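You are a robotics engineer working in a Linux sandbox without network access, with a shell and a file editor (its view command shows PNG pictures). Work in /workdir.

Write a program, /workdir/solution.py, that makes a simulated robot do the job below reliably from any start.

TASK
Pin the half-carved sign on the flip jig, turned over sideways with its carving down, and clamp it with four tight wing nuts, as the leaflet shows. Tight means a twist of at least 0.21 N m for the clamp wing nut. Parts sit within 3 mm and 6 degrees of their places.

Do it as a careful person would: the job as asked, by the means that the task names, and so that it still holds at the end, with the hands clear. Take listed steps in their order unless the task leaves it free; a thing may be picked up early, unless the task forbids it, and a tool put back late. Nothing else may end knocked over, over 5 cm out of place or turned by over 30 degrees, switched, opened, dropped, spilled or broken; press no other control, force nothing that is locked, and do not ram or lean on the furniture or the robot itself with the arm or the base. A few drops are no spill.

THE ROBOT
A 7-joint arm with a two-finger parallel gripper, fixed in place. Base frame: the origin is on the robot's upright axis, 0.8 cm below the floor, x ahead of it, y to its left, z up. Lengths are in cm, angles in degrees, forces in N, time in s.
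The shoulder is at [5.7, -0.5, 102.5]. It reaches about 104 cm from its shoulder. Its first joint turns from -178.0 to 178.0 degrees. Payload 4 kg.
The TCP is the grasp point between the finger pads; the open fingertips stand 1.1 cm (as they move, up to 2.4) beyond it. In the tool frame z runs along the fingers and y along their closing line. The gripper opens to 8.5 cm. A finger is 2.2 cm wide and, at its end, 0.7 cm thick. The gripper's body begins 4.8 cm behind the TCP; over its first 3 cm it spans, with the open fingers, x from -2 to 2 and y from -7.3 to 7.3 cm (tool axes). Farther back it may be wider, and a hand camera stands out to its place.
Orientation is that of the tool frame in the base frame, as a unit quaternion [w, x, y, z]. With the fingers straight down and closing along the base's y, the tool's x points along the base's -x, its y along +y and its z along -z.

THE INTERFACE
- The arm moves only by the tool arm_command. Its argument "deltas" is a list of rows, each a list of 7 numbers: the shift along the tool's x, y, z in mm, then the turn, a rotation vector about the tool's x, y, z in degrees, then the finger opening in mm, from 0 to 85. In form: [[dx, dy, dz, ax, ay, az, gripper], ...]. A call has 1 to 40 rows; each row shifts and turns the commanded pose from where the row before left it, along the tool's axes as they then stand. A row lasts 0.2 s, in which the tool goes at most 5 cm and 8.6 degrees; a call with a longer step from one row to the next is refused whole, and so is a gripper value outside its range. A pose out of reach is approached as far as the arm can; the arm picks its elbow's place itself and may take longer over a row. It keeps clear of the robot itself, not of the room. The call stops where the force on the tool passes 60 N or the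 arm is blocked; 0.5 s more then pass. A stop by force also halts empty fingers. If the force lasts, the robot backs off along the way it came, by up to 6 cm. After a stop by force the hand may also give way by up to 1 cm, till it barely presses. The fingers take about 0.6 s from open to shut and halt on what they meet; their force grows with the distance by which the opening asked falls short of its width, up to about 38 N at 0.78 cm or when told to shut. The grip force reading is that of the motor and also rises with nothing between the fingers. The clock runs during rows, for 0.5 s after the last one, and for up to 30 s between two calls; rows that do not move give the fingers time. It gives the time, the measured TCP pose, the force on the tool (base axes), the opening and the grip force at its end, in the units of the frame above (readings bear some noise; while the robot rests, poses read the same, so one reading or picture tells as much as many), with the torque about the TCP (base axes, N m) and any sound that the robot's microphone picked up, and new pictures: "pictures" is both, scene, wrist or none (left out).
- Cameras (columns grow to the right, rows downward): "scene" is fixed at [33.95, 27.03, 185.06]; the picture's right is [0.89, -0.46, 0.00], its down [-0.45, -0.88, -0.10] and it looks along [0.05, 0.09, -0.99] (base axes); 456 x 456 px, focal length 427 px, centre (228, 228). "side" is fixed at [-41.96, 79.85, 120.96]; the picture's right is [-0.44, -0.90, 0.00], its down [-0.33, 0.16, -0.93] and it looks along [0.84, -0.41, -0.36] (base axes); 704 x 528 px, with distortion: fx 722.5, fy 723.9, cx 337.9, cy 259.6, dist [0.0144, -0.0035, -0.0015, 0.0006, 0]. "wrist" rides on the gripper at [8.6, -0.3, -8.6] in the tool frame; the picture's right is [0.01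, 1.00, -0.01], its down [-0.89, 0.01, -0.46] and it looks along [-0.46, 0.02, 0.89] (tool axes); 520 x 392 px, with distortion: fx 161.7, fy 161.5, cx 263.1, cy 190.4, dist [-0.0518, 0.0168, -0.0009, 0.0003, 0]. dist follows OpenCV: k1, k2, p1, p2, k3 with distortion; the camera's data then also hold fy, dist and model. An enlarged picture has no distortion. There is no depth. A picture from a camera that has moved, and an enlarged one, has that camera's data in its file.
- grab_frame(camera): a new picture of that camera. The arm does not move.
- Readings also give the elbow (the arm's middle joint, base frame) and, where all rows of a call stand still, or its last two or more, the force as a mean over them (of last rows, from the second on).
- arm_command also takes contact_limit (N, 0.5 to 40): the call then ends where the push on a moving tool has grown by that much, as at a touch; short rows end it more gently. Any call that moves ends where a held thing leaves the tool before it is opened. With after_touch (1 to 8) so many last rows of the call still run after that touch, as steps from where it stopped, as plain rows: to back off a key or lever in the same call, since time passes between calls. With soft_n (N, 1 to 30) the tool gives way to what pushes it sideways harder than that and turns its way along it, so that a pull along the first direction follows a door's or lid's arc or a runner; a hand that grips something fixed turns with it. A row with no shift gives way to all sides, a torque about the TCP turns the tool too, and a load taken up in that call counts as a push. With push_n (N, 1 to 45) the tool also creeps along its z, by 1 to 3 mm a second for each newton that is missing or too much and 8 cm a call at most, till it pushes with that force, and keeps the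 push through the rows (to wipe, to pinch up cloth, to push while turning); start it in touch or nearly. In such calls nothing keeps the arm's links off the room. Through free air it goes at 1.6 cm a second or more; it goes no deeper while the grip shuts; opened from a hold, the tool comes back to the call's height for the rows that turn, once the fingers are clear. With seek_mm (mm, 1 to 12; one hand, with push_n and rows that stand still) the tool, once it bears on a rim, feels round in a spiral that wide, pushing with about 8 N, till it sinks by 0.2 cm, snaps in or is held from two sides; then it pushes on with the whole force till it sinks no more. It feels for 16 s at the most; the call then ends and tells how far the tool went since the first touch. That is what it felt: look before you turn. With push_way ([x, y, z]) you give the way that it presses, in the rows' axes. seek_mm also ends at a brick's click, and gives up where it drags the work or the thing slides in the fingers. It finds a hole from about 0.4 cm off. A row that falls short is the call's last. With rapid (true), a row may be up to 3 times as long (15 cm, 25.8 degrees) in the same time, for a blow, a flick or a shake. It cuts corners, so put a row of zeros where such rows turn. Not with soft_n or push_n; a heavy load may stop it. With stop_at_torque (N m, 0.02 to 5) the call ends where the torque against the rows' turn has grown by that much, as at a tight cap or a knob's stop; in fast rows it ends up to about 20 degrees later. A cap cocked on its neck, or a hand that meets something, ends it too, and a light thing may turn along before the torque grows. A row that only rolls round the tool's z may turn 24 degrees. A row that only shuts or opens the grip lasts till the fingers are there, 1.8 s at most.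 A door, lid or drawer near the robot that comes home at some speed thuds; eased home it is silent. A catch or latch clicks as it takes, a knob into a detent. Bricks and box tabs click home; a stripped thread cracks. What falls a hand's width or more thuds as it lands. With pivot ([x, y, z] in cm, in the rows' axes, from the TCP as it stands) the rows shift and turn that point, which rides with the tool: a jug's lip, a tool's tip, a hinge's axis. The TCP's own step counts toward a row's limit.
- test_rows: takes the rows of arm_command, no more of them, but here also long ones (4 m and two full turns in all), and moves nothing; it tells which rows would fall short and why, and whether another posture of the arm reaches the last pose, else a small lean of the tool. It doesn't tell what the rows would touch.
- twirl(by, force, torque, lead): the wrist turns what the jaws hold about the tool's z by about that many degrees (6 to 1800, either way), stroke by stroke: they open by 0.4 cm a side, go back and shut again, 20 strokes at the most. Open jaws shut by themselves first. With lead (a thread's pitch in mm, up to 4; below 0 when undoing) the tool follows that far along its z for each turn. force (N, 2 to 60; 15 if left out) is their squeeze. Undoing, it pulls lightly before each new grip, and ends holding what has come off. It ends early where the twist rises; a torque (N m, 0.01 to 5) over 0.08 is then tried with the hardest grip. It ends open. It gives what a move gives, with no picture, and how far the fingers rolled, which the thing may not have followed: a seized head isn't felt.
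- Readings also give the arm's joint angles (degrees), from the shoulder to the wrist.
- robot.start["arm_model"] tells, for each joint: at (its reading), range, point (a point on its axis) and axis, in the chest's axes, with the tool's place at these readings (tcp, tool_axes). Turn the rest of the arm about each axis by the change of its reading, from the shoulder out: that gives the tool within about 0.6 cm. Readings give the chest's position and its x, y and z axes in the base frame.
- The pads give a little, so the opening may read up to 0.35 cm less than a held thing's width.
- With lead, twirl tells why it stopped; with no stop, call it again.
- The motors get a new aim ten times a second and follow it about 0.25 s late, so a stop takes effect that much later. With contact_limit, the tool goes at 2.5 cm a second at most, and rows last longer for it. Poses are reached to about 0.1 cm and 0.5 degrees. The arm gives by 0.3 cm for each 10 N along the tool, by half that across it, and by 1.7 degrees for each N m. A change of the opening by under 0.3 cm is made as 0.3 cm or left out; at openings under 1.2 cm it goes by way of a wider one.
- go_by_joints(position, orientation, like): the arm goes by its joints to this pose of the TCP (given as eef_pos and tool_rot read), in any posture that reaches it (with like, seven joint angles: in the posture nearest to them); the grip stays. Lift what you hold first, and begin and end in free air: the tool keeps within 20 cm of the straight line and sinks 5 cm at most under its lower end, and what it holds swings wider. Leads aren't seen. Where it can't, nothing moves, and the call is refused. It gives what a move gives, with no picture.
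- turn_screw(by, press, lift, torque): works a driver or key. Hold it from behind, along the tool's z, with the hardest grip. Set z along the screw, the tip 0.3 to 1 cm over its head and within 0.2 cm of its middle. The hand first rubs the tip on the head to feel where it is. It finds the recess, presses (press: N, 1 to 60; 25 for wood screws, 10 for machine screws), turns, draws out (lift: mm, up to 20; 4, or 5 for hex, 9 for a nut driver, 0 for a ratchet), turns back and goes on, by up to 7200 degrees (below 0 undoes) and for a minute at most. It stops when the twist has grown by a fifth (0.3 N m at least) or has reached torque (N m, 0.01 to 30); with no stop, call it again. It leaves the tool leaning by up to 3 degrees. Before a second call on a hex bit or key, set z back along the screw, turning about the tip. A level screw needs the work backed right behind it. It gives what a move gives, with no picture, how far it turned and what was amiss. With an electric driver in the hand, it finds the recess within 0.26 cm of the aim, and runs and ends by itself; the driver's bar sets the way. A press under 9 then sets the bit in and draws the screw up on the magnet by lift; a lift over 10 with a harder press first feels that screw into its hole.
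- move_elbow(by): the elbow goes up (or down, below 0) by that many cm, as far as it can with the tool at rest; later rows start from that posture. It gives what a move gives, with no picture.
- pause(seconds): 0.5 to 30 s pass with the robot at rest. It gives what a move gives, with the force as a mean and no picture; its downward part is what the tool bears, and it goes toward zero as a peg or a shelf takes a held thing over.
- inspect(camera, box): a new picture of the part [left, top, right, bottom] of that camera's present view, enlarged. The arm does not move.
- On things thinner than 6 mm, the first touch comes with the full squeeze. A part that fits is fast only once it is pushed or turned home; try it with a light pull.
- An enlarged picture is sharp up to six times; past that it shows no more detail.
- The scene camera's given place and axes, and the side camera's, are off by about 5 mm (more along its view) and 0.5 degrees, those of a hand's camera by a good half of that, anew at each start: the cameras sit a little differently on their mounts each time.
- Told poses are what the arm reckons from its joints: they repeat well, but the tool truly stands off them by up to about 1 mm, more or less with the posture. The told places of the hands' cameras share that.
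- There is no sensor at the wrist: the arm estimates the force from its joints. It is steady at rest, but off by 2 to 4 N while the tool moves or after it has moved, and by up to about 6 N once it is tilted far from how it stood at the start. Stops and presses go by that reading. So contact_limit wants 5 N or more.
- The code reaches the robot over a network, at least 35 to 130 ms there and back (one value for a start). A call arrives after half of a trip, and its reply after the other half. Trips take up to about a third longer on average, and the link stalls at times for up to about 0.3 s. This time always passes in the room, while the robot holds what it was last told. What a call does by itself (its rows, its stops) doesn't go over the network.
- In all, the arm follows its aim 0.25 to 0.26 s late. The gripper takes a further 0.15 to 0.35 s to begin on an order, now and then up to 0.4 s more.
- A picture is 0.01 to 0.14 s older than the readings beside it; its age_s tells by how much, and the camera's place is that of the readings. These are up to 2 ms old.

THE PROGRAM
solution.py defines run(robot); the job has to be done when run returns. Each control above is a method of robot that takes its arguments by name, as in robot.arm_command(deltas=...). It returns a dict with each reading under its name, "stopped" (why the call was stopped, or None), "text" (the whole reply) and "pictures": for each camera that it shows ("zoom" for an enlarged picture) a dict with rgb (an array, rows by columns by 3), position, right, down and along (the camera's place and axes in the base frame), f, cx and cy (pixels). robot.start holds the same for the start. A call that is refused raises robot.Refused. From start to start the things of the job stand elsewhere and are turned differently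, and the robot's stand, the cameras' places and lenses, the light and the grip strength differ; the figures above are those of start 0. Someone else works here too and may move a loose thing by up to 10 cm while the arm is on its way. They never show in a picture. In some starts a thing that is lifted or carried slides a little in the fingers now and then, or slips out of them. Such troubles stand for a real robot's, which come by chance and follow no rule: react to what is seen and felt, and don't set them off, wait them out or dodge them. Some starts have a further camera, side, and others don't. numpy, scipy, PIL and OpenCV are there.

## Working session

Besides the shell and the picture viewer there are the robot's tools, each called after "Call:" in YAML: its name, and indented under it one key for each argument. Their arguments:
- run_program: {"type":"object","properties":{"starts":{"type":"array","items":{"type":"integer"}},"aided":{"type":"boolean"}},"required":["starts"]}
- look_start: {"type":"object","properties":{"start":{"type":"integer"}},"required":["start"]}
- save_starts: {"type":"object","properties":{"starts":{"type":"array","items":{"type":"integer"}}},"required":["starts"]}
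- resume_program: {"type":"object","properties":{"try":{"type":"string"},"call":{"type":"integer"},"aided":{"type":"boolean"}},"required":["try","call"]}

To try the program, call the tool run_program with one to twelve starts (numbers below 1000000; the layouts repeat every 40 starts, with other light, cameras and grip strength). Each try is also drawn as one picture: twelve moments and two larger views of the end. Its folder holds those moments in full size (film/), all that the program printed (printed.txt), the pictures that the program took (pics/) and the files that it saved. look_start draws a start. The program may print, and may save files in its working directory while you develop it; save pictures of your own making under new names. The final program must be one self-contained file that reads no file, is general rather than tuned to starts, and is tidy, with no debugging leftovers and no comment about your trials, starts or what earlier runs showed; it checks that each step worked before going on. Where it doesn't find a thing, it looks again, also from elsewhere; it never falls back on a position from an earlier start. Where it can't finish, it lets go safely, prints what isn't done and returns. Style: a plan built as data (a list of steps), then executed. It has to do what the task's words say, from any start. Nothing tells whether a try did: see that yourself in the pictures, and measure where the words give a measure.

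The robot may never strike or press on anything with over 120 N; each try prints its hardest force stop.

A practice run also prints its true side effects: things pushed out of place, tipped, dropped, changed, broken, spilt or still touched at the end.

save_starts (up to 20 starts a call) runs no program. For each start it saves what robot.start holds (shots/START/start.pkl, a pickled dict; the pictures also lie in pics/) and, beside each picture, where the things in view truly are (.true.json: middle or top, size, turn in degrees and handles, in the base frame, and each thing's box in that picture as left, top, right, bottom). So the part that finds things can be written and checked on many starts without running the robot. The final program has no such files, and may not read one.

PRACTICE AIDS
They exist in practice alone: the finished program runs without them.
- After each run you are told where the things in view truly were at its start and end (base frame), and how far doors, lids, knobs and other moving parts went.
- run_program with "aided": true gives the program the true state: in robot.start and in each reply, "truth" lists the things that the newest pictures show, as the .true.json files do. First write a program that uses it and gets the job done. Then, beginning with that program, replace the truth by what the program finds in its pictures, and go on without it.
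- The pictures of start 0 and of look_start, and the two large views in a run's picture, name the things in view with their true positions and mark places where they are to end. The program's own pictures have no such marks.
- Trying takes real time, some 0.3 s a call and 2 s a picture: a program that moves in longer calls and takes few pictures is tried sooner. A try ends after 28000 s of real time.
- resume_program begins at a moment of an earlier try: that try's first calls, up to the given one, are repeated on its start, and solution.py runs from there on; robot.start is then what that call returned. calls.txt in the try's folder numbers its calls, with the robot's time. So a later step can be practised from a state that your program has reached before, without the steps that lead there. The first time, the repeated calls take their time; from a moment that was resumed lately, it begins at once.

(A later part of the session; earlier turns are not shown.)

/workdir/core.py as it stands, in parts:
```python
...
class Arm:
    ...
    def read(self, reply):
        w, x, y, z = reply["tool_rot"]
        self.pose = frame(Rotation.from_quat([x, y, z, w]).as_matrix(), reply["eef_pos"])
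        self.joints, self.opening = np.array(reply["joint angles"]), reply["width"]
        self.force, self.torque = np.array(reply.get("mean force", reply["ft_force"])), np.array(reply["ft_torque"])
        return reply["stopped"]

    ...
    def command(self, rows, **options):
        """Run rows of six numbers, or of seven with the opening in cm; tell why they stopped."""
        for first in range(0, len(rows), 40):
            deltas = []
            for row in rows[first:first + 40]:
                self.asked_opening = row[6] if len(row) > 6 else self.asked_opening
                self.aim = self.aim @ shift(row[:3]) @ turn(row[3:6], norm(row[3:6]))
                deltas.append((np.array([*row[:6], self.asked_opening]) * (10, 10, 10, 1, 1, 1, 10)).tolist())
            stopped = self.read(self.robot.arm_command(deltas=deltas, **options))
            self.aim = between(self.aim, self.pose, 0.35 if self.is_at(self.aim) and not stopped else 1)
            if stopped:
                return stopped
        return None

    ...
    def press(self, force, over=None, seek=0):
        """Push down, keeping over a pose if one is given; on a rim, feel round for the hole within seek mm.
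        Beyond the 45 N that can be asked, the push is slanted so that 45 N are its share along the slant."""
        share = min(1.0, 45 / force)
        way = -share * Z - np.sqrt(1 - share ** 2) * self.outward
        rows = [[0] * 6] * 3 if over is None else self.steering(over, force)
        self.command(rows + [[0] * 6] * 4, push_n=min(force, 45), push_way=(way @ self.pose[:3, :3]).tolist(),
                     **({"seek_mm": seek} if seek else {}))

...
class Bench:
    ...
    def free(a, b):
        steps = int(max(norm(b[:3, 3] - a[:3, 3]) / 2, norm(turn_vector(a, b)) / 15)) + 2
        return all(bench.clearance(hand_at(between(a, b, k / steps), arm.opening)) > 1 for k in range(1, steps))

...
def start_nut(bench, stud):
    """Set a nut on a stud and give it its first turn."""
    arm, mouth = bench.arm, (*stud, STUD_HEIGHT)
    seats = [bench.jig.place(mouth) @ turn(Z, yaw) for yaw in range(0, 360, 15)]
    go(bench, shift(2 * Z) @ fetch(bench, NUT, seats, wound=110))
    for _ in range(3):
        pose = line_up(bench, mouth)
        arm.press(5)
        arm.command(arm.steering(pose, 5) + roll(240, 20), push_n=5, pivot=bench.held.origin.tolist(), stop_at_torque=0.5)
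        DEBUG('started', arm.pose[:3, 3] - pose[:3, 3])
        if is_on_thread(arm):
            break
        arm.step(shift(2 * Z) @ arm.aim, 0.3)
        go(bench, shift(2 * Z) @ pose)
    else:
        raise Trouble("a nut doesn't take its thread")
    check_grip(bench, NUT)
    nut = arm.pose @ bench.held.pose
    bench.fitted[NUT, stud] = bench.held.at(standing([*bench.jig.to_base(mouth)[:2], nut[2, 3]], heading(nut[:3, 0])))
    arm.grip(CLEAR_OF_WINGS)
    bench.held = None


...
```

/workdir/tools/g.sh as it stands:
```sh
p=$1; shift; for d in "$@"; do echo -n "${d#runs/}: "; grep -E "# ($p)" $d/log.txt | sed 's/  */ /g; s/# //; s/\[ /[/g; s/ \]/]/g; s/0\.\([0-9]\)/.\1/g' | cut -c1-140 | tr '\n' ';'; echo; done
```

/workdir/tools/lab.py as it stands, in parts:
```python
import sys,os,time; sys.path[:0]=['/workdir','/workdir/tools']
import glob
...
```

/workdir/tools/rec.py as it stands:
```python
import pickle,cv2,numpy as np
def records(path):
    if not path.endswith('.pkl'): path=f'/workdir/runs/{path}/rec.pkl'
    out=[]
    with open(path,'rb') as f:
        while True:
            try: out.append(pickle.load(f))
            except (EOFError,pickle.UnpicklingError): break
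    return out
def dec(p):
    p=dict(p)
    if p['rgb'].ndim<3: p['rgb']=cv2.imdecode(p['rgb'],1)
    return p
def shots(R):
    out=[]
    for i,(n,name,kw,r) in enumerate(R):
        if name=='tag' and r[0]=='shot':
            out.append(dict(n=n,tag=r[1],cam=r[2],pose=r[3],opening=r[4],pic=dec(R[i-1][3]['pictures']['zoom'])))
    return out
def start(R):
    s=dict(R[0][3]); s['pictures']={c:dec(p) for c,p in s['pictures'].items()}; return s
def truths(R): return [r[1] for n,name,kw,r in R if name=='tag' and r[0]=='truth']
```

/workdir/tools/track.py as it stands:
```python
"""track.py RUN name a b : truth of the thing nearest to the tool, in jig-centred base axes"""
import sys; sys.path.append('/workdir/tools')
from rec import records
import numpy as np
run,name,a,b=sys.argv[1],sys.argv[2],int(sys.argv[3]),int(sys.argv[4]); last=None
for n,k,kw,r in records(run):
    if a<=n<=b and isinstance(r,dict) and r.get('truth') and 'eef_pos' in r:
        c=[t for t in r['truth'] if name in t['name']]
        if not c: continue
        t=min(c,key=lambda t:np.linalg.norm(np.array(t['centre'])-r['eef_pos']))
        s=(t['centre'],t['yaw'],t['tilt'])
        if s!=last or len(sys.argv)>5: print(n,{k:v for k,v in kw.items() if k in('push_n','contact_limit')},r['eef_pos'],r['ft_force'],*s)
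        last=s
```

Call:
run_program:
  starts: [1,4,15,47,50,9,52,5,11,14,19,8]
  aided: true

```text
start 1: the program ran to its end; ended at 514 s after 468 calls; force stops 0; side effects: none; picture: runs/028_start1/film.png
truly, at the start (base frame, cm): flip jig middle [38.2, 37.7, 78.8], turned -49.0 degrees; half-carved sign middle [21.7, 57.2, 80.7], turned -86.0 degrees; dowel pin middle [48.0, 16.3, 77.1], turned 22.0 degrees; dowel pin middle [53.9, 9.0, 77.1], turned 125.0 degrees; toe clamp middle [54.4, 25.6, 77.2], turned 155.0 degrees; toe clamp middle [62.6, 3.5, 75.5], turned 51.0 degrees; toe clamp middle [65.9, 31.3, 77.2], turned 142.0 degrees; toe clamp middle [64.6, 18.3, 77.2], turned 58.0 degrees; clamp wing nut middle [44.1, 17.8, 76.9], turned 55.0 degrees; clamp wing nut middle [57.5, 17.0, 76.9], turned 2.0 degrees; clamp wing nut middle [50.4, 9.4, 76.9], turned 149.0 degrees; clamp wing nut middle [72.3, 7.3, 75.1], turned 4.0 degrees; clamp board middle [59.5, 19.5, 75.3], turned -51.0 degrees; batten board middle [21.8, 59.8, 77.3], turned -40.0 degrees; leaflet middle [68.2, 52.4, 87.7], turned -47.0 degrees
truly, at the end (base frame, cm): flip jig middle [38.2, 37.7, 78.8], turned -49.0 degrees; half-carved sign middle [21.7, 57.2, 80.7], turned -86.0 degrees; dowel pin middle [46.7, 28.4, 74.8], turned 41.0 degrees; dowel pin middle [43.4, 42.2, 80.9], turned 154.0 degrees; toe clamp middle [54.4, 25.6, 77.2], turned 155.0 degrees; toe clamp middle [62.6, 3.5, 75.5], turned 51.0 degrees; toe clamp middle [65.9, 31.3, 77.2], turned 142.0 degrees; toe clamp middle [64.6, 18.3, 77.2], turned 58.0 degrees; clamp wing nut middle [44.1, 17.8, 76.9], turned 55.0 degrees; clamp wing nut middle [57.5, 17.0, 76.9], turned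 2.0 degrees; clamp wing nut middle [50.4, 9.4, 76.9], turned 149.0 degrees; clamp wing nut middle [72.3, 7.3, 75.1], turned 4.0 degrees; clamp board middle [59.5, 19.5, 75.3], turned -51.0 degrees; batten board middle [21.8, 59.8, 77.3], turned -40.0 degrees
put in pin 1: injected drop
put in pin 2: the hand doesn't hold the part
put in pin 2: the hand doesn't hold the part
put in pin 2: a part is not where it was seen
put in pin 2: the hand doesn't hold the part
put in pin 2: the hand doesn't hold the part
put in pin 2: a part is not where it was seen
put in pin 2: the hand doesn't hold the part
Not done: put in pin 2, turn the sign over onto the pins, put on clamp 1, put on clamp 2, put on clamp 3, put on clamp 4, screw down nut 1, screw down nut 2, screw down nut 3, screw down nut 4

start 4: the program ran to its end; ended at 1685 s after 1090 calls; force stops 0; side effects: none; picture: runs/028_start4/film.png
truly, at the start (base frame, cm): flip jig middle [41.4, 38.4, 79.4], turned -54.0 degrees; half-carved sign middle [26.0, 65.4, 81.0], turned -152.0 degrees; dowel pin middle [46.5, 15.9, 77.6], turned -35.0 degrees; dowel pin middle [52.0, 7.9, 77.6], turned 18.0 degrees; toe clamp middle [51.6, 30.6, 76.5], turned -67.0 degrees; toe clamp middle [63.4, 14.0, 77.8], turned -72.0 degrees; toe clamp middle [77.0, 22.9, 76.2], turned 69.0 degrees; toe clamp middle [72.3, 17.6, 77.8], turned -17.0 degrees; clamp wing nut middle [43.0, 24.3, 75.6], turned -154.0 degrees; clamp wing nut middle [63.9, 25.4, 77.5], turned -85.0 degrees; clamp wing nut middle [67.7, 22.8, 77.5], turned 10.0 degrees; clamp wing nut middle [53.5, 3.5, 77.5], turned 62.0 degrees; clamp board middle [58.6, 18.3, 75.8], turned -56.0 degrees
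truly, at the end (base frame, cm): flip jig middle [41.3, 38.3, 79.4], turned -54.0 degrees; half-carved sign middle [41.3, 38.3, 81.6], turned 126.0 degrees; dowel pin middle [35.6, 34.1, 81.6], turned 118.0 degrees; dowel pin middle [47.1, 42.5, 81.6], turned 56.0 degrees; toe clamp middle [35.0, 28.6, 82.0], turned 126.0 degrees; toe clamp middle [52.5, 41.3, 82.0], turned -54.0 degrees; toe clamp middle [47.7, 48.0, 82.0], turned -54.0 degrees; toe clamp middle [30.1, 35.2, 82.0], turned 127.0 degrees; clamp wing nut middle [35.0, 28.6, 83.8], turned 149.0 degrees; clamp wing nut middle [52.5, 41.3, 83.8], turned -44.0 degrees; clamp wing nut middle [47.6, 48.0, 83.8], turned -30.0 degrees; clamp wing nut middle [30.2, 35.3, 83.8], turned 102.0 degrees; clamp board middle [58.6, 18.3, 75.8], turned -56.0 degrees; batten board middle [28.1, 64.4, 77.6], turned -63.0 degrees; leaflet middle [70.3, 54.6, 88.2], turned -63.0 degrees
put in pin 1: injected drop
put in pin 2: there is no room to grasp a part
put on clamp 3: injected drop
screw down nut 2: injected drop
screw down nut 3: a part is not where it was seen
The sign is pinned and clamped.

start 15: the program ran to its end; ended at 412 s after 568 calls; force stops 0; side effects: none; picture: runs/028_start15/film.png
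truly, at the start (base frame, cm): flip jig middle [44.9, 44.7, 78.5], turned 143.0 degrees; half-carved sign middle [25.0, 57.8, 80.2], turned -42.0 degrees; dowel pin middle [52.1, 23.4, 76.8], turned 116.0 degrees; dowel pin middle [58.4, 17.0, 76.8], turned 80.0 degrees; toe clamp middle [58.9, 36.5, 77.0], turned -121.0 degrees; toe clamp middle [68.7, 12.4, 75.3], turned -62.0 degrees; toe clamp middle [66.7, 39.1, 77.0], turned -180.0 degrees; toe clamp middle [76.7, 19.0, 75.3], turned -4.0 degrees; clamp wing nut middle [63.3, 30.5, 76.7], turned -153.0 degrees; clamp wing nut middle [56.7, 30.3, 76.7], turned 124.0 degrees; clamp wing nut middle [63.0, 20.1, 76.7], turned 146.0 degrees; clamp wing nut middle [69.0, 24.7, 76.7], turned -90.0 degrees; clamp board middle [62.6, 27.5, 75.2], turned -45.0 degrees
truly, at the end (base frame, cm): flip jig middle [44.9, 44.7, 78.5], turned 143.0 degrees; half-carved sign middle [25.0, 57.8, 80.2], turned -42.0 degrees; dowel pin middle [50.9, 32.5, 76.3], turned 85.0 degrees; dowel pin middle [41.0, 39.4, 80.5], turned 119.0 degrees; toe clamp middle [54.2, 23.3, 77.0], turned -70.0 degrees; toe clamp middle [68.7, 12.4, 75.3], turned -62.0 degrees; toe clamp middle [66.7, 39.1, 77.0], turned -180.0 degrees; toe clamp middle [76.7, 19.0, 75.3], turned -4.0 degrees; clamp wing nut middle [63.3, 30.6, 76.7], turned -153.0 degrees; clamp wing nut middle [56.7, 30.3, 76.7], turned 124.0 degrees; clamp wing nut middle [63.0, 20.1, 76.7], turned 146.0 degrees; clamp wing nut middle [69.0, 24.7, 76.7], turned -90.0 degrees; clamp board middle [62.6, 27.5, 75.2], turned -45.0 degrees; leaflet middle [78.8, 57.0, 87.6], turned -43.0 degrees; batten board middle [24.3, 60.2, 77.0], turned -50.0 degrees
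put in pin 2: injected drop
put in pin 2: a part is not where it was seen
put in pin 2: the hand doesn't hold the part
put in pin 2: a part is not where it was seen
put in pin 2: a part is not where it was seen
put in pin 2: a part is not where it was seen
put in pin 2: a part is not where it was seen
Not done: put in pin 2, turn the sign over onto the pins, put on clamp 1, put on clamp 2, put on clamp 3, put on clamp 4, screw down nut 1, screw down nut 2, screw down nut 3, screw down nut 4

start 47: the program crashed; ended at 1229 s after 827 calls; force stops 0; side effects: none; picture: runs/028_start47/film.png
truly, at the start (base frame, cm): flip jig middle [50.3, 28.3, 77.4], turned -46.0 degrees; half-carved sign middle [46.6, 56.6, 79.7], turned -55.0 degrees; dowel pin middle [57.0, 1.3, 75.8], turned 165.0 degrees; dowel pin middle [61.2, -6.0, 75.8], turned 125.0 degrees; toe clamp middle [69.3, 10.1, 75.9], turned -33.0 degrees; toe clamp middle [71.1, 1.2, 75.9], turned -109.0 degrees; toe clamp middle [84.3, 5.2, 74.3], turned 20.0 degrees; toe clamp middle [76.6, 5.0, 75.9], turned 78.0 degrees; clamp wing nut middle [58.5, -10.3, 74.0], turned -112.0 degrees; clamp wing nut middle [53.4, 4.2, 75.6], turned -127.0 degrees; clamp wing nut middle [67.8, -9.6, 74.6], turned -171.0 degrees; clamp wing nut middle [80.5, -7.8, 74.0], turned 65.0 degrees; clamp board middle [67.7, 2.6, 74.2], turned -60.0 degrees
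truly, at the end (base frame, cm): flip jig middle [37.6, 15.1, 77.2], turned -178.0 degrees; half-carved sign middle [37.4, 15.0, 79.1], turned 2.0 degrees; dowel pin middle [37.8, 8.8, 78.8], turned 67.0 degrees; dowel pin middle [37.2, 21.2, 79.5], turned -101.0 degrees; toe clamp middle [40.5, 24.6, 80.4], turned 3.0 degrees; toe clamp middle [41.3, 5.7, 79.3], turned -177.0 degrees; toe clamp middle [33.4, 24.1, 79.6], turned 2.0 degrees; toe clamp middle [34.3, 5.3, 78.6], turned -177.0 degrees; clamp wing nut middle [58.5, -10.3, 74.0], turned -112.0 degrees; clamp wing nut middle [40.4, 24.4, 81.9], turned 150.0 degrees; clamp wing nut middle [68.5, -12.5, 74.1], turned -132.0 degrees; clamp wing nut middle [34.1, 5.3, 80.1], turned -7.0 degrees; batten board middle [46.7, 55.2, 76.3], turned -82.0 degrees; clamp board middle [68.9, 0.8, 74.2], turned -55.0 degrees; leaflet middle [82.4, 44.0, 86.7], turned -63.0 degrees
put in pin 2: injected drop
put in pin 2: a part is not where it was seen
put in pin 2: a part is not where it was seen
put on clamp 4: injected drop
screw down nut 2: a clamp doesn't lie flat over its stud
Traceback (most recent call last):
  File "solution.py", line 2129, in run
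    while left and carry_out(bench, left[0]):
                   ~~~~~~~~~^^^^^^^^^^^^^^^^
  File "solution.py", line 2115, in carry_out
    step.action(bench, *step.arguments)
    ~~~~~~~~~~~^^^^^^^^^^^^^^^^^^^^^^^^
  File "solution.py", line 2074, in fit_nut
    if not clamp_is_true(bench, stud, 0.27, 5):
           ~~~~~~~~~~~~~^^^^^^^^^^^^^^^^^^^^^^
  File "solution.py", line 1870, in clamp_is_true
    clamp = bench.fitted[CLAMP, stud]
            ~~~~~~~~~~~~^^^^^^^^^^^^^
KeyError: (<<run_path>.Shape object at 0x7fecb00bbe10>, (-3.8, -10.0))

start 50: the program ran to its end; ended at 471 s after 828 calls; force stops 0; side effects: none; picture: runs/028_start50/film.png
truly, at the start (base frame, cm): flip jig middle [38.1, 41.7, 77.9], turned -39.0 degrees; half-carved sign middle [8.3, 55.2, 79.7], turned -176.0 degrees; dowel pin middle [48.0, 22.4, 76.2], turned 127.0 degrees; dowel pin middle [55.4, 16.9, 76.2], turned -10.0 degrees; toe clamp middle [56.8, 24.0, 76.3], turned 151.0 degrees; toe clamp middle [69.6, 26.5, 76.3], turned 50.0 degrees; toe clamp middle [64.9, 36.7, 76.3], turned 138.0 degrees; toe clamp middle [68.8, 17.0, 74.6], turned 54.0 degrees; clamp wing nut middle [44.2, 20.2, 75.0], turned -174.0 degrees; clamp wing nut middle [49.8, 19.9, 76.0], turned 3.0 degrees; clamp wing nut middle [74.7, 27.5, 74.3], turned -140.0 degrees; clamp wing nut middle [60.3, 11.7, 74.3], turned 92.0 degrees; batten board middle [10.5, 54.8, 76.3], turned -56.0 degrees
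truly, at the end (base frame, cm): flip jig middle [38.2, 41.7, 77.9], turned -39.0 degrees; half-carved sign middle [8.3, 55.2, 79.7], turned -176.0 degrees; dowel pin middle [42.4, 47.1, 79.9], turned -141.0 degrees; dowel pin middle [51.2, 26.6, 77.4], turned 48.0 degrees; toe clamp middle [56.8, 24.0, 76.3], turned 151.0 degrees; toe clamp middle [69.6, 26.5, 76.3], turned 50.0 degrees; toe clamp middle [64.9, 36.7, 76.3], turned 138.0 degrees; toe clamp middle [68.8, 17.0, 74.6], turned 54.0 degrees; clamp wing nut middle [44.2, 20.2, 75.0], turned -174.0 degrees; clamp wing nut middle [49.8, 19.9, 76.0], turned 3.0 degrees; clamp wing nut middle [74.7, 27.5, 74.3], turned -140.0 degrees; clamp wing nut middle [60.3, 11.7, 74.3], turned 92.0 degrees
put in pin 1: injected drop
put in pin 2: a part is not where it was seen
put in pin 2: a part is not where it was seen
put in pin 2: a part is not where it was seen
put in pin 2: a part is not where it was seen
put in pin 2: a part is not where it was seen
put in pin 2: a part is not where it was seen
put in pin 2: a part is not where it was seen
Not done: put in pin 2, turn the sign over onto the pins, put on clamp 1, put on clamp 2, put on clamp 3, put on clamp 4, screw down nut 1, screw down nut 2, screw down nut 3, screw down nut 4

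start 9: the program ran to its end; ended at 1961 s after 1123 calls; force stops 0; side effects: none; picture: runs/028_start9/film.png
truly, at the start (base frame, cm): flip jig middle [26.3, 54.1, 77.8], turned -35.0 degrees; half-carved sign middle [6.5, 68.0, 79.7], turned -105.0 degrees; dowel pin middle [38.2, 34.5, 76.1], turned 179.0 degrees; dowel pin middle [45.7, 29.1, 76.1], turned 43.0 degrees; toe clamp middle [43.3, 47.5, 76.2], turned -37.0 degrees; toe clamp middle [60.1, 36.3, 75.6], turned -176.0 degrees; toe clamp middle [50.3, 52.3, 76.2], turned -9.0 degrees; toe clamp middle [62.7, 44.3, 76.2], turned -18.0 degrees; clamp wing nut middle [38.9, 30.3, 75.9], turned -13.0 degrees; clamp wing nut middle [48.1, 40.9, 75.9], turned 15.0 degrees; clamp wing nut middle [52.4, 29.7, 75.9], turned 158.0 degrees; clamp wing nut middle [52.9, 40.3, 75.9], turned -6.0 degrees; batten board middle [5.3, 67.8, 76.3], turned -16.0 degrees
truly, at the end (base frame, cm): flip jig middle [26.3, 54.0, 77.8], turned -35.0 degrees; half-carved sign middle [26.3, 54.0, 79.9], turned 145.0 degrees; dowel pin middle [30.2, 59.5, 79.9], turned -158.0 degrees; dowel pin middle [22.4, 48.5, 79.9], turned 85.0 degrees; toe clamp middle [35.5, 60.1, 80.2], turned -36.0 degrees; toe clamp middle [23.5, 43.3, 80.2], turned 145.0 degrees; toe clamp middle [17.1, 47.9, 80.2], turned 144.0 degrees; toe clamp middle [29.1, 64.7, 80.2], turned -35.0 degrees; clamp wing nut middle [23.6, 43.4, 81.9], turned -83.0 degrees; clamp wing nut middle [17.2, 47.9, 81.9], turned -72.0 degrees; clamp wing nut middle [35.4, 60.1, 81.9], turned 100.0 degrees; clamp wing nut middle [29.0, 64.6, 81.9], turned -83.0 degrees; clamp board middle [48.2, 40.6, 74.4], turned -36.0 degrees; batten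 board middle [5.3, 67.8, 76.3], turned -16.0 degrees; leaflet middle [49.4, 71.7, 86.8], turned -34.0 degrees
put in pin 1: injected drop
put on clamp 2: a part is no longer where it was measured
put on clamp 4: injected drop
screw down nut 1: injected drop
screw down nut 2: a nut doesn't get tight
The sign is pinned and clamped.

start 52: the program ran to its end; ended at 460 s after 596 calls; force stops 0; side effects: none; picture: runs/028_start52/film.png
truly, at the start (base frame, cm): flip jig middle [43.9, 33.8, 77.4], turned -37.0 degrees; half-carved sign middle [28.8, 55.5, 79.5], turned 54.0 degrees; dowel pin middle [47.7, 7.7, 75.6], turned -148.0 degrees; dowel pin middle [54.6, 1.4, 75.6], turned -166.0 degrees; toe clamp middle [58.7, 18.7, 75.8], turned -59.0 degrees; toe clamp middle [65.5, 14.9, 75.8], turned -52.0 degrees; toe clamp middle [74.1, 14.8, 75.8], turned 115.0 degrees; toe clamp middle [65.3, -0.6, 74.6], turned -54.0 degrees; clamp wing nut middle [49.5, 16.6, 75.5], turned 35.0 degrees; clamp wing nut middle [44.3, 9.8, 75.5], turned 163.0 degrees; clamp wing nut middle [60.3, 4.2, 75.5], turned -161.0 degrees; clamp wing nut middle [73.2, 7.8, 73.7], turned -65.0 degrees; batten board middle [28.8, 57.6, 76.0], turned -37.0 degrees
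truly, at the end (base frame, cm): flip jig middle [43.9, 33.8, 77.4], turned -37.0 degrees; half-carved sign middle [28.8, 55.5, 79.5], turned 54.0 degrees; dowel pin middle [43.9, 17.9, 77.2], turned -155.0 degrees; dowel pin middle [48.1, 39.1, 79.6], turned -125.0 degrees; toe clamp middle [58.7, 18.7, 75.8], turned -59.0 degrees; toe clamp middle [65.5, 14.9, 75.8], turned -52.0 degrees; toe clamp middle [74.1, 14.8, 75.8], turned 115.0 degrees; toe clamp middle [65.3, -0.6, 74.6], turned -54.0 degrees; clamp wing nut middle [49.5, 16.6, 75.5], turned 35.0 degrees; clamp wing nut middle [44.3, 9.8, 75.5], turned 163.0 degrees; clamp wing nut middle [60.3, 4.2, 75.5], turned -161.0 degrees; clamp wing nut middle [73.2, 7.8, 73.7], turned -65.0 degrees; clamp board middle [58.5, 12.5, 73.9], turned -43.0 degrees; batten board middle [28.8, 57.6, 76.0], turned -37.0 degrees; leaflet middle [76.4, 41.8, 86.3], turned -52.0 degrees
put in pin 2: injected drop
put in pin 2: a part is not where it was seen
put in pin 2: a part is not where it was seen
put in pin 2: a part is not where it was seen
put in pin 2: a part is not where it was seen
put in pin 2: a part is not where it was seen
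put in pin 2: a part is not where it was seen
Not done: put in pin 2, turn the sign over onto the pins, put on clamp 1, put on clamp 2, put on clamp 3, put on clamp 4, screw down nut 1, screw down nut 2, screw down nut 3, screw down nut 4

start 5: the program ran to its end; ended at 565 s after 882 calls; force stops 0; side effects: none; picture: runs/028_start5/film.png
truly, at the start (base frame, cm): flip jig middle [35.7, 40.3, 77.6], turned -50.0 degrees; half-carved sign middle [13.4, 59.7, 79.9], turned 117.0 degrees; dowel pin middle [39.6, 18.4, 75.8], turned 38.0 degrees; dowel pin middle [44.9, 10.4, 75.8], turned 34.0 degrees; toe clamp middle [52.2, 30.0, 76.0], turned -160.0 degrees; toe clamp middle [58.6, 23.3, 76.0], turned -1.0 degrees; toe clamp middle [66.0, 36.0, 74.2], turned 130.0 degrees; toe clamp middle [58.0, 13.4, 76.0], turned -28.0 degrees; clamp wing nut middle [40.4, 14.0, 75.6], turned 128.0 degrees; clamp wing nut middle [47.3, 17.1, 75.6], turned 87.0 degrees; clamp wing nut middle [51.8, 6.1, 73.8], turned 58.0 degrees; clamp wing nut middle [45.4, 6.3, 75.6], turned 162.0 degrees; clamp board middle [51.6, 20.5, 74.0], turned -57.0 degrees
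truly, at the end (base frame, cm): flip jig middle [35.7, 40.3, 77.6], turned -50.0 degrees; half-carved sign middle [13.4, 59.7, 79.9], turned 117.0 degrees; dowel pin middle [40.8, 39.2, 81.2], turned 57.0 degrees; dowel pin middle [41.1, 44.8, 79.7], turned 69.0 degrees; toe clamp middle [52.2, 30.0, 76.0], turned -160.0 degrees; toe clamp middle [58.6, 23.3, 76.0], turned -1.0 degrees; toe clamp middle [66.0, 36.0, 74.2], turned 130.0 degrees; toe clamp middle [49.9, 23.0, 76.0], turned -90.0 degrees; clamp wing nut middle [55.2, 15.1, 75.6], turned 110.0 degrees; clamp wing nut middle [47.3, 17.1, 75.6], turned 87.0 degrees; clamp wing nut middle [51.8, 6.1, 73.8], turned 58.0 degrees; clamp wing nut middle [45.4, 6.3, 75.6], turned 162.0 degrees; clamp board middle [51.6, 20.5, 74.0], turned -57.0 degrees; batten board middle [15.1, 60.7, 76.2], turned -47.0 degrees
put in pin 1: injected drop
put in pin 2: a part is not where it was seen
put in pin 2: a part is not where it was seen
put in pin 2: a part is not where it was seen
put in pin 2: a part is not where it was seen
put in pin 2: a part is not where it was seen
put in pin 2: a part is not where it was seen
put in pin 2: a part is not where it was seen
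Not done: put in pin 2, turn the sign over onto the pins, put on clamp 1, put on clamp 2, put on clamp 3, put on clamp 4, screw down nut 1, screw down nut 2, screw down nut 3, screw down nut 4

start 11: the program ran to its end; ended at 720 s after 424 calls; force stops 0; side effects: none; picture: runs/028_start11/film.png
truly, at the start (base frame, cm): flip jig middle [32.5, 38.5, 78.5], turned 133.0 degrees; half-carved sign middle [17.8, 54.7, 80.3], turned -69.0 degrees; dowel pin middle [40.7, 17.7, 76.7], turned 165.0 degrees; dowel pin middle [47.6, 11.3, 76.7], turned -37.0 degrees; toe clamp middle [43.9, 28.1, 76.9], turned 97.0 degrees; toe clamp middle [54.2, 16.7, 76.9], turned 86.0 degrees; toe clamp middle [65.2, 35.0, 75.1], turned 103.0 degrees; toe clamp middle [64.8, 21.5, 76.9], turned 42.0 degrees; clamp wing nut middle [52.1, 35.3, 76.5], turned 19.0 degrees; clamp wing nut middle [50.6, 24.5, 76.5], turned 152.0 degrees; clamp wing nut middle [46.3, 18.7, 76.5], turned -65.0 degrees; clamp wing nut middle [59.1, 10.3, 74.8], turned 66.0 degrees; batten board middle [16.3, 56.1, 76.9], turned -44.0 degrees; clamp board middle [51.7, 22.5, 75.0], turned -43.0 degrees
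truly, at the end (base frame, cm): flip jig middle [32.5, 38.5, 78.5], turned 133.0 degrees; half-carved sign middle [18.4, 57.8, 80.3], turned -28.0 degrees; dowel pin middle [37.5, 43.2, 80.6], turned 83.0 degrees; dowel pin middle [27.4, 33.8, 80.6], turned 13.0 degrees; toe clamp middle [43.9, 28.2, 76.9], turned 97.0 degrees; toe clamp middle [54.2, 16.7, 76.9], turned 86.0 degrees; toe clamp middle [65.2, 35.0, 75.1], turned 103.0 degrees; toe clamp middle [64.8, 21.5, 76.9], turned 42.0 degrees; clamp wing nut middle [52.1, 35.3, 76.5], turned 19.0 degrees; clamp wing nut middle [50.6, 24.5, 76.5], turned 152.0 degrees; clamp wing nut middle [46.3, 18.7, 76.5], turned -65.0 degrees; clamp wing nut middle [59.1, 10.3, 74.8], turned 66.0 degrees; batten board middle [15.1, 56.2, 76.9], turned -38.0 degrees
put in pin 1: a pin doesn't find its hole
put in pin 1: injected drop
turn the sign over onto the pins: there is no room to take hold of the sign
turn the sign over onto the pins: there is no room to take hold of the sign
turn the sign over onto the pins: there is no room to take hold of the sign
turn the sign over onto the pins: there is no room to take hold of the sign
turn the sign over onto the pins: there is no room to take hold of the sign
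turn the sign over onto the pins: there is no room to take hold of the sign
turn the sign over onto the pins: there is no room to take hold of the sign
Not done: turn the sign over onto the pins, put on clamp 1, put on clamp 2, put on clamp 3, put on clamp 4, screw down nut 1, screw down nut 2, screw down nut 3, screw down nut 4

start 14: the program ran to its end; ended at 1666 s after 980 calls; force stops 0; side effects: none; picture: runs/028_start14/film.png
truly, at the start (base frame, cm): flip jig middle [51.2, 39.6, 79.1], turned -136.0 degrees; half-carved sign middle [28.3, 53.8, 80.7], turned 123.0 degrees; dowel pin middle [50.5, 11.9, 77.3], turned -63.0 degrees; dowel pin middle [56.1, 4.2, 77.3], turned -126.0 degrees; toe clamp middle [63.1, 21.7, 77.5], turned -118.0 degrees; toe clamp middle [78.5, 7.9, 75.7], turned -7.0 degrees; toe clamp middle [78.0, 23.6, 75.7], turned 11.0 degrees; toe clamp middle [63.9, 13.9, 77.5], turned -118.0 degrees; clamp wing nut middle [46.5, 13.4, 77.2], turned -109.0 degrees; clamp wing nut middle [53.6, 10.9, 77.2], turned -67.0 degrees; clamp wing nut middle [61.5, -3.6, 75.4], turned 130.0 degrees; clamp wing nut middle [66.2, 0.5, 75.4], turned -166.0 degrees
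truly, at the end (base frame, cm): flip jig middle [51.2, 39.6, 79.1], turned -136.0 degrees; half-carved sign middle [51.2, 39.6, 81.3], turned 44.0 degrees; dowel pin middle [46.3, 44.7, 81.3], turned -1.0 degrees; dowel pin middle [56.1, 34.6, 81.3], turned -91.0 degrees; toe clamp middle [46.6, 50.0, 81.6], turned 44.0 degrees; toe clamp middle [61.5, 34.8, 81.6], turned -136.0 degrees; toe clamp middle [41.0, 44.4, 81.6], turned 44.0 degrees; toe clamp middle [55.8, 29.2, 81.6], turned -136.0 degrees; clamp wing nut middle [55.7, 29.2, 83.4], turned -173.0 degrees; clamp wing nut middle [61.5, 34.8, 83.4], turned -177.0 degrees; clamp wing nut middle [41.0, 44.4, 83.4], turned 37.0 degrees; clamp wing nut middle [46.7, 50.0, 83.4], turned -141.0 degrees; batten board middle [27.9, 56.5, 77.4], turned -79.0 degrees; leaflet middle [72.9, 56.5, 88.0], turned -52.0 degrees; clamp board middle [62.3, 14.6, 75.6], turned -54.0 degrees
put in pin 2: injected drop
put in pin 2: a part could not be got into a good grip
put on clamp 3: injected drop
screw down nut 3: injected drop
The sign is pinned and clamped.

start 19: the program ran to its end; ended at 1473 s after 896 calls; force stops 0; side effects: none; picture: runs/028_start19/film.png
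truly, at the start (base frame, cm): flip jig middle [28.9, 46.0, 77.9], turned 137.0 degrees; half-carved sign middle [4.8, 55.2, 80.4], turned 71.0 degrees; dowel pin middle [40.2, 25.8, 76.2], turned 17.0 degrees; dowel pin middle [48.0, 20.7, 76.2], turned 85.0 degrees; toe clamp middle [52.4, 39.5, 76.4], turned -18.0 degrees; toe clamp middle [56.6, 17.2, 74.6], turned -42.0 degrees; toe clamp middle [54.8, 49.8, 74.6], turned -128.0 degrees; toe clamp middle [52.0, 27.9, 76.4], turned 92.0 degrees; clamp wing nut middle [39.9, 22.6, 76.0], turned 84.0 degrees; clamp wing nut middle [35.4, 25.3, 76.0], turned -151.0 degrees; clamp wing nut middle [63.1, 27.5, 74.3], turned -122.0 degrees; clamp wing nut middle [60.3, 33.5, 76.0], turned -127.0 degrees; clamp board middle [50.0, 32.3, 74.5], turned -33.0 degrees
truly, at the end (base frame, cm): flip jig middle [28.8, 45.9, 77.9], turned 138.0 degrees; half-carved sign middle [28.8, 45.9, 80.0], turned -42.0 degrees; dowel pin middle [33.4, 51.0, 80.0], turned 20.0 degrees; dowel pin middle [24.2, 40.9, 80.0], turned 125.0 degrees; toe clamp middle [38.7, 51.0, 80.4], turned -42.0 degrees; toe clamp middle [24.7, 35.6, 80.4], turned 137.0 degrees; toe clamp middle [33.0, 56.2, 80.4], turned -43.0 degrees; toe clamp middle [19.0, 40.9, 80.4], turned 137.0 degrees; clamp wing nut middle [19.0, 40.9, 82.1], turned -166.0 degrees; clamp wing nut middle [32.9, 56.2, 82.1], turned 169.0 degrees; clamp wing nut middle [24.8, 35.6, 82.1], turned 0.0 degrees; clamp wing nut middle [38.7, 50.9, 82.1], turned 1.0 degrees; leaflet middle [46.4, 74.1, 86.9], turned -41.0 degrees; batten board middle [5.6, 56.5, 76.7], turned -45.0 degrees; clamp board middle [50.0, 32.3, 74.5], turned -33.0 degrees
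put in pin 2: injected drop
put on clamp 2: injected drop
screw down nut 1: injected drop
screw down nut 2: a part is no longer where it was measured
The sign is pinned and clamped.

start 8: the program ran to its end; ended at 484 s after 680 calls; force stops 0; side effects: none; picture: runs/028_start8/film.png
truly, at the start (base frame, cm): flip jig middle [31.9, 45.9, 79.2], turned 130.0 degrees; half-carved sign middle [16.2, 63.6, 81.0], turned 123.0 degrees; dowel pin middle [43.5, 19.1, 77.5], turned 35.0 degrees; dowel pin middle [50.7, 13.3, 77.5], turned 170.0 degrees; toe clamp middle [53.5, 39.0, 77.6], turned -142.0 degrees; toe clamp middle [56.4, 11.7, 77.6], turned -11.0 degrees; toe clamp middle [74.1, 32.2, 75.9], turned 137.0 degrees; toe clamp middle [61.4, 30.7, 77.6], turned 8.0 degrees; clamp wing nut middle [45.6, 26.2, 77.3], turned -10.0 degrees; clamp wing nut middle [56.5, 31.2, 77.3], turned -54.0 degrees; clamp wing nut middle [56.4, 20.1, 77.3], turned 83.0 degrees; clamp wing nut middle [69.5, 21.5, 75.5], turned -50.0 degrees; clamp board middle [53.8, 24.6, 75.8], turned -38.0 degrees
truly, at the end (base frame, cm): flip jig middle [31.9, 45.9, 79.2], turned 130.0 degrees; half-carved sign middle [16.2, 63.6, 81.0], turned 123.0 degrees; dowel pin middle [34.4, 31.1, 76.9], turned 33.0 degrees; dowel pin middle [26.7, 41.6, 81.3], turned -137.0 degrees; toe clamp middle [53.5, 39.0, 77.6], turned -142.0 degrees; toe clamp middle [56.4, 11.7, 77.6], turned -11.0 degrees; toe clamp middle [74.1, 32.2, 75.9], turned 137.0 degrees; toe clamp middle [61.4, 30.7, 77.6], turned 8.0 degrees; clamp wing nut middle [45.6, 26.2, 77.3], turned -10.0 degrees; clamp wing nut middle [56.5, 31.2, 77.3], turned -54.0 degrees; clamp wing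 nut middle [56.4, 20.1, 77.3], turned 83.0 degrees; clamp wing nut middle [69.5, 21.5, 75.5], turned -50.0 degrees; clamp board middle [53.8, 24.6, 75.8], turned -38.0 degrees
put in pin 1: injected drop
put in pin 2: a part is not where it was seen
put in pin 2: a part is not where it was seen
put in pin 2: a part is not where it was seen
put in pin 2: a part is not where it was seen
put in pin 2: a part is not where it was seen
put in pin 2: a part is not where it was seen
put in pin 2: a part is not where it was seen
Not done: put in pin 2, turn the sign over onto the pins, put on clamp 1, put on clamp 2, put on clamp 3, put on clamp 4, screw down nut 1, screw down nut 2, screw down nut 3, screw down nut 4
```

```bash
cd /workdir && bash tools/g.sh "TROUBLE|STATE screw|started|tight|twists" runs/028_start47 | cut -c1-1200; python3 tools/track.py 028_start47 "flip jig" 500 827 | cut -c1-900
```

```text
028_start47: [110] TROUBLE injected drop;[154] TROUBLE a part is not where it was seen;[196] TROUBLE a part is not where it was seen;[441] TROUBLE injected drop;[574] started [-.02 .08 .02];[628] twists [0. .39 .58 .73] 1.15 [-.01 0. .06];[629] tight 13 .0;[638] STATE screw down nut 1;[661] started [.01 .05 -.08];[688] twists [0. -.05 -.01 0. 0. -.21 -.17] 1.07 [-.02 -.03 -.04];[744] twists [0. .43 .38 .39 .24 .46 .47 .29 .32 .37 .19 .43 .54 .43 .28 .23 .28 .25 .28 .16] 1.2 [-.08 -.01 .02];[765] twists [0. .03 -.1 .1 .44 .14 .43 .47 .5 .12 .55 .33 .19 .58 .56] 1.2 [.04 .01 -.03];[766] tight 15 .0;[770] TROUBLE a clamp doesn't lie flat over its stud;[805] twists [0. .18 .33 .41 .41 .47 .45 .21 .17 .24] 1.11 [-.1 -.05 -.11];[824] twists [0. .33 .24 .32 .32 .37 .25 .73 .37] 1.11 [-.04 .04 .01];[825] tight 1 .0;
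500 {} [80.31, 4.35, 77.38] [0.4, 0.2, 1.8] [50.3, 28.2, 77.4] -45.0 0
578 {} [59.49, 32.32, 84.0] [0.9, 0.3, -7.9] [50.2, 28.2, 77.4] -45.0 0
579 {} [59.5, 32.33, 83.97] [0.8, -0.2, -4.8] [50.3, 28.2, 77.4] -45.0 0
622 {} [59.44, 32.39, 83.63] [0.3, 0.1, 1.1] [50.3, 28.2, 77.4] -46.0 0
628 {'push_n': 10} [59.49, 32.34, 83.64] [1.7, -0.7, 9.6] [50.3, 28.3, 77.4] -47.0 0
660 {'push_n': 5} [40.98, 24.35, 84.04] [-0.5, -1.8, 4.0] [50.2, 28.3, 77.4] -46.0 0
661 {'push_n': 5} [40.99, 24.45, 83.96] [-2.8, 2.0, 5.7] [50.3, 28.3, 77.4] -47.0 0
663 {} [40.95, 24.38, 83.95] [-0.2, 0.9, -1.1] [50.2, 28.3, 77.4] -47.0 0
689 {'push_n': 2} [40.9, 24.58, 84.03] [-2.5, -2.9, 3.0] [50.2, 28.4, 77.4] -47.0 0
730 {'push_n': 10} [40.91, 24.47, 83.62] [-1.3, 1.2, 9.0] [50.2, 28.3, 77.4] -47.0 0
731 {'push_n': 10} [40.93, 24.49, 83.62] [-1.2, 1.1, 8.9] [50.3, 28.3, 77.4] -48.0 0
732 {'push_n': 10} [40.96, 24.5, 83.62] [-1.4, 1.2, 10.0] [50.4, 28.1, 77.4] -49.0 0
733 {'push_n': 10} [40.96, 24.48, 83.61] [-0.2, 1.4, 6.8] [50.5, 27.9, 77.4] -50.0 0
734 {'push_n': 10} [40.96, 24.45, 83.61] [-0.7, 1.4, 10.3] [50.5, 27.7, 77.4] -51.0 0
735 {'push_n': 10} [40.98, 24.39, 83.6] [-0.9, 0.8, 9.8] [50.6, 27.3, 77.4] -53.0 0
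736 {'push_n': 10} [41.1, 24.54, 83.61] [1.7, 1.6, 9.7] [50.9, 27.0, 77.4] -56.0 0
737 {'push_n': 10} [40.96, 24.4, 83.6] [2.3, 1.4, 11.2] [50.8, 26.5, 77.4] -58.0 0
738 {'push_n': 10} [40.83, 24.43, 83.6] [0.9, 1.2, 10.6] [50.8, 26.1, 77.4] -60.0 0
739 {'push_n': 10} [40.91, 24.45, 83.61] [0.7, 0.5, 8.4] [50.9, 25.7, 77.4] -63.0 0
740 {'push_n': 10} [40.89, 24.44, 83.61] [-0.3, -0.4, 10.3] [51.0, 25.2, 77.4] -66.0 0
741 {'push_n': 10} [41.08, 24.56, 83.58] [-0.2, 0.2, 9.8] [51.2, 24.9, 77.4] -68.0 0
742 {'push_n': 10} [40.92, 24.43, 83.6] [1.7, 0.5, 10.8] [51.0, 24.3, 77.4] -71.0 0
743 {'push_n': 10} [40.94, 24.46, 83.59] [2.3, 1.0, 9.1] [51.1, 24.0, 77.4] -73.0 0
744 {'push_n': 10} [40.87, 24.46, 83.6] [0.7, 0.1, 10.8] [50.9, 23.6, 77.4] -75.0 0
748 {} [40.99, 24.47, 83.61] [1.5, 0.9, 0.5] [51.0, 22.6, 77.4] -82.0 0
752 {'push_n': 10} [40.76, 24.52, 83.59] [-0.7, 0.0, 10.2] [50.7, 22.3, 77.4] -85.0 0
753 {'push_n': 10} [41.06, 24.5, 83.58] [3.0, 0.7, 10.7] [50.9, 21.8, 77.4] -87.0 0
754 {'push_n': 10} [40.84, 24.46, 83.58] [1.3, 2.6, 8.3] [50.5, 21.3, 77.4] -90.0 0
755 {'push_n': 10} [40.94, 24.53, 83.56] [0.5, 1.5, 10.8] [50.5, 21.0, 77.4] -92.0 0
756 {'push_n': 10} [40.92, 24.53, 83.56] [0.6, 2.0, 11.2] [50.3, 20.6, 77.4] -94.0 0
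759 {'push_n': 10} [41.08, 24.33, 83.55] [0.7, 3.0, 9.6] [50.4, 20.1, 77.4] -96.0 0
760 {'push_n': 10} [40.94, 24.4, 83.54] [0.4, 0.5, 11.2] [50.1, 19.8, 77.4] -98.0 0
761 {'push_n': 10} [40.79, 24.44, 83.53] [-0.9, 2.1, 10.8] [49.8, 19.5, 77.4] -100.0 0
762 {'push_n': 10} [40.96, 24.55, 83.55] [-2.9, 2.3, 8.9] [49.7, 19.2, 77.4] -103.0 0
763 {'push_n': 10} [40.92, 24.47, 83.54] [-2.7, 2.0, 11.0] [49.4, 18.7, 77.4] -106.0 0
764 {'push_n': 10} [41.01, 24.51, 83.55] [-1.7, 2.9, 10.2] [49.3, 18.5, 77.4] -108.0 0
765 {'push_n': 10} [40.99, 24.48, 83.55] [-1.3, 4.2, 10.5] [49.0, 18.1, 77.4] -110.0 0
793 {} [41.39, 24.75, 83.58] [0.6, 0.1, -0.2] [47.2, 16.5, 77.4] -124.0 0
797 {'push_n': 10} [41.43, 24.64, 83.56] [-1.3, 1.3, 11.2] [47.1, 16.3, 77.4] -125.0 0
798 {'push_n': 10} [41.34, 24.66, 83.52] [-1.9, 0.4, 9.8] [46.7, 16.1, 77.4] -128.0 0
799 {'push_n': 10} [41.43, 24.67, 83.51] [-1.1, 1.4, 9.5] [46.5, 15.9, 77.4] -130.0 0
800 {'push_n': 10} [41.36, 24.66, 83.53] [-0.9, 1.6, 8.6] [46.1, 15.8, 77.4] -131.0 0
801 {'push_n': 10} [41.31, 24.67, 83.53] [-1.7, 2.5, 11.0] [45.7, 15.6, 77.4] -134.0 0
802 {'push_n': 10} [41.39, 24.69, 83.52] [-0.1, 2.5, 10.2] [45.4, 15.4, 77.4] -136.0 0
803 {'push_n': 10} [41.36, 24.69, 83.52] [-0.9, 2.7, 10.2] [45.0, 15.2, 77.4] -139.0 0
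804 {'push_n': 10} [41.43, 24.56, 83.51] [0.0, 1.7, 9.7] [44.6, 14.9, 77.4] -141.0 1
805 {'push_n': 10} [41.27, 24.62, 83.47] [-0.9, 0.1, 10.7] [43.9, 14.9, 77.3] -145.0 1
806 {'push_n': 2} [41.34, 24.59, 83.46] [-2.2, -0.9, 3.4] [44.1, 14.9, 77.3] -144.0 1
809 {} [41.42, 24.64, 83.57] [-0.2, 0.6, 1.1] [41.0, 14.7, 77.2] -160.0 1
817 {'push_n': 10} [41.4, 24.54, 83.6] [1.9, 1.2, 9.9] [40.8, 14.5, 77.2] -161.0 1
818 {'push_n': 10} [41.35, 24.68, 83.61] [1.7, 0.4, 10.1] [40.3, 14.7, 77.2] -164.0 1
819 {'push_n': 10} [41.37, 24.71, 83.61] [0.9, -0.2, 10.4] [40.0, 14.8, 77.2] -166.0 1
820 {'push_n': 10} [41.31, 24.69, 83.61] [1.2, 0.4, 11.4] [39.5, 14.9, 77.3] -168.0 1
821 {'push_n': 10} [41.38, 24.67, 83.6] [1.6, 0.4, 9.8] [39.2, 14.9, 77.3] -170.0 1
822 {'push_n': 10} [41.38, 24.69, 83.6] [0.7, -0.6, 9.1] [38.8, 15.0, 77.3] -173.0 1
823 {'push_n': 10} [41.31, 24.59, 83.59] [1.3, -0.2, 11.1] [38.4, 15.1, 77.3] -175.0 1
824 {'push_n': 10} [41.33, 24.71, 83.59] [0.3, -0.3, 11.8] [38.0, 15.3, 77.3] -178.0 1
825 {'push_n': 2} [41.28, 24.71, 83.59] [-3.5, 0.6, 3.9] [37.9, 15.3, 77.3] -177.0 1
826 {} [41.28, 24.7, 83.6] [-0.7, 0.9, 0.8] [37.7, 15.2, 77.2] -177.0 4
827 {} [41.46, 24.69, 87.08] [-0.2, 1.6, -0.3] [37.6, 15.1, 77.2] -178.0 7
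```

```bash
cd /workdir && cat > /tmp/a.py <<'E'
import sys,glob; sys.path.append('/workdir/tools')
from rec import *
for d in sorted(glob.glob('runs/02[678]*')):
    R=[r for r in records(d[5:]) if r[1]=='arm_command' and isinstance(r[3],dict)]
    out=[]; free=[]; tw=[]
    def jy(r):
        j=[t['yaw'] for t in r[3].get('truth') or () if t['name']=='flip jig']; return j[0] if j else 0
    for p,r in zip(R,R[1:]):
        k,x=r[2],r[3]
        if k.get('stop_at_torque')==0.3:
            if x['stopped']: out.append(f"[n{len(free)} {np.mean(free or [0]):.2f}±{np.std(free or [0]):.2f}] stop {x['ft_torque'][2]:.2f} j{jy(r)-jy(p):.0f}")
            else: free.append(x['ft_torque'][2])
        if k.get('stop_at_torque')==0.5: free=[]; out.append('|')
        if k.get('push_n')==10 and 'push_way' not in k: tw.append(x['ft_torque'][2])
        elif tw: out.append(f"tw{len(tw)} {np.mean(tw):.2f}"); tw=[]
    if out: print(d[5:].replace('start',''),' '.join(out).replace('0.','.'))
E
python3 /tmp/a.py
```

```text
026_0 | [n7 .03±.09] stop .02 j0 tw12 .06 [n9 .07±.11] stop .32 j0 tw5 .34 | [n2 .05±.04] stop .18 j0 tw12 .10 [n2 .05±.04] stop .01 j0 tw12 .05 [n8 .08±.04] stop .16 j0 tw3 .46 | [n8 .08±.08] stop .19 j0 tw12 .15 [n9 .08±.08] stop .31 j0 tw3 .39 | [n1 -.03±.00] stop -.03 j49 tw12 .08 [n4 .03±.12] stop -.07 j0 tw12 .08 [n8 .04±.12] stop .24 j0 tw3 .42
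026_16 | [n10 .13±.05] stop .48 j0 tw5 .40 | [n10 .11±.04] stop .16 j-1 tw2 .58 | [n10 .12±.04] stop .28 j0 tw4 .42 | [n4 .10±.05] stop -.03 j0 tw12 .17 [n9 .11±.07] stop .06 j-1 tw3 .54
026_2 | [n9 .08±.05] stop .18 j0 tw4 .42 | [n9 .04±.05] stop .12 j0 tw4 .45 | [n9 .07±.06] stop .17 j0 tw3 .41 | [n9 .09±.04] stop .01 j0 tw5 .49
026_7 | [n13 .10±.06] stop .04 j0 tw2 .42 | [n4 .14±.06] stop .09 j0 tw12 .11 [n12 .08±.11] stop .25 j0 tw4 .38 | [n13 .01±.06] stop -.07 j0 tw4 .43
027_10 | [n9 .15±.05] stop .16 j0 tw5 .55 | [n9 .13±.04] stop .68 j0 tw6 .41 | [n9 .13±.06] stop .21 j0 tw5 .52 | [n9 .14±.04] stop .31 j0 tw5 .46
027_17 | [n8 -.02±.05] stop .31 j0 tw7 .49 | [n8 -.00±.07] stop .00 j0 tw6 .43 | [n8 -.02±.06] stop .01 j0 tw9 .48 | [n8 .01±.06] stop .10 j0 tw4 .48
027_3 | [n10 .10±.08] stop .01 j0 tw5 .49 | [n10 .08±.09] stop .08 j-43 tw6 .48 | [n8 .05±.09] stop .00 j0 tw8 .15 [n9 .05±.08] stop .28 j0 tw6 .53 | [n6 .15±.08] stop .06 j0 tw6 .14 [n9 .14±.08] stop .23 j0 tw6 .45
027_4 | [n11 .08±.06] stop -.01 j0 tw5 .45 | [n11 .08±.07] stop .68 j0 tw3 .50 | [n11 .15±.08] stop .35 j0 tw2 .66
027_44 | [n11 .04±.08] stop -.06 j0 tw6 .35 | [n2 .07±.01] stop .04 j0 tw6 -.02 [n2 .07±.01] stop .13 j0 tw6 .02 [n7 .02±.08] stop .11 j0 tw9 .19 [n10 .03±.08] stop .03 j0 tw2 .76 | [n11 -.02±.07] stop .05 j0 tw3 .51 | [n0 .00±.00] stop .12 j0 tw6 .08 [n10 .06±.08] stop .29 j0 tw2 .66
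027_47 | [n13 -.05±.08] stop .05 j0 tw6 .38 | [n13 -.09±.06] stop .50 j-2 tw4 .52 | | | | | | | | | | | |
027_56 | [n2 -.14±.09] stop -.06 j0 tw6 .02 [n10 -.00±.11] stop -.02 j0 tw6 .48 | [n10 -.02±.11] stop .07 j0 tw3 .46 | [n10 .01±.11] stop .36 j0 tw2 .64 | [n10 -.04±.08] stop -.10 j0 tw6 -.02 [n10 -.04±.08] stop .06 j110 tw2 .53
027_7 | [n13 .11±.09] stop .27 j0 tw3 .53 | [n0 .00±.00] stop .18 j45 tw6 .14 [n12 .05±.11] stop .45 j0 tw6 .44 | [n13 .06±.07] stop .35 j0 tw6 .49 | [n5 .07±.12] stop -.12 j0 tw6 .11 [n11 .06±.10] stop .17 j0 tw6 .04 [n12 .05±.10] stop .52 j0 tw5 .41
028_14 | [n11 .04±.14] stop .04 j0 tw6 .01 [n11 .04±.14] stop .61 j0 tw6 .44 | [n11 .13±.09] stop .40 j0 tw6 .40 | [n4 .15±.07] stop .10 j0 tw6 .13 [n11 .12±.07] stop .32 j0 tw6 .44 | [n2 .13±.07] stop .11 j0 tw6 .11 [n11 .11±.08] stop .62 j0 tw5 .41
028_19 | [n9 .03±.06] stop -.07 j0 tw2 .56 | [n9 .05±.06] stop .06 j0 tw2 .57 | [n9 .12±.05] stop -.05 j0 tw2 .65 | [n9 .12±.07] stop .03 j0 tw7 .49
028_4 | [n11 .13±.07] stop .12 j54 tw2 .64 | [n11 .11±.04] stop .08 j0 tw2 .76 | [n11 .13±.07] stop .06 j0 tw2 .67 | [n11 .18±.06] stop .20 j0 tw2 .76
028_47 | [n13 -.10±.05] stop .10 j-1 tw3 .57 | [n3 -.12±.03] stop -.21 j0 tw6 -.07 [n13 -.08±.07] stop .02 j0 tw19 .34 [n13 -.08±.07] stop -.04 j-7 tw14 .31 [n13 -.08±.07] stop -.07 j-14 tw9 .32 [n13 -.08±.07] stop .01 j-16 tw8 .37
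028_9 | [n0 .00±.00] stop .10 j0 tw6 .14 [n1 -.06±.00] stop .09 j0 tw6 .06 [n10 -.01±.10] stop .05 j0 tw6 .43 | [n1 .12±.00] stop .16 j0 tw6 .11 [n1 .12±.00] stop -.01 j0 tw6 -.09 [n1 .12±.00] stop .03 j0 tw6 .05 [n1 .12±.00] stop -.03 j0 tw6 .14 [n1 .12±.00] stop -.04 j0 tw6 .07 [n2 .03±.08] stop .06 j0 tw6 .04 [n2 .03±.08] stop .15 j0 tw6 .14 [n3 .06±.08] stop .19 j0 tw6 .06 [n5 .08±.14] stop .13 j0 tw6 .10 [n9 .02±.13] stop .05 j0 tw2 .54 | [n11 .07±.11] stop -.07 j0 tw6 .05 [n11 .07±.11] stop -.05 j0 tw2 .64 | [n0 .00±.00] stop .23 j0 tw6 -.03 [n2 .13±.06] stop -.11 j0 tw6 -.06 [n2 .13±.06] stop .05 j0 tw6 -.02 [n7 .06±.09] stop .06 j0 tw6 .03 [n9 .04±.09] stop .33 j0 tw2 .57
```

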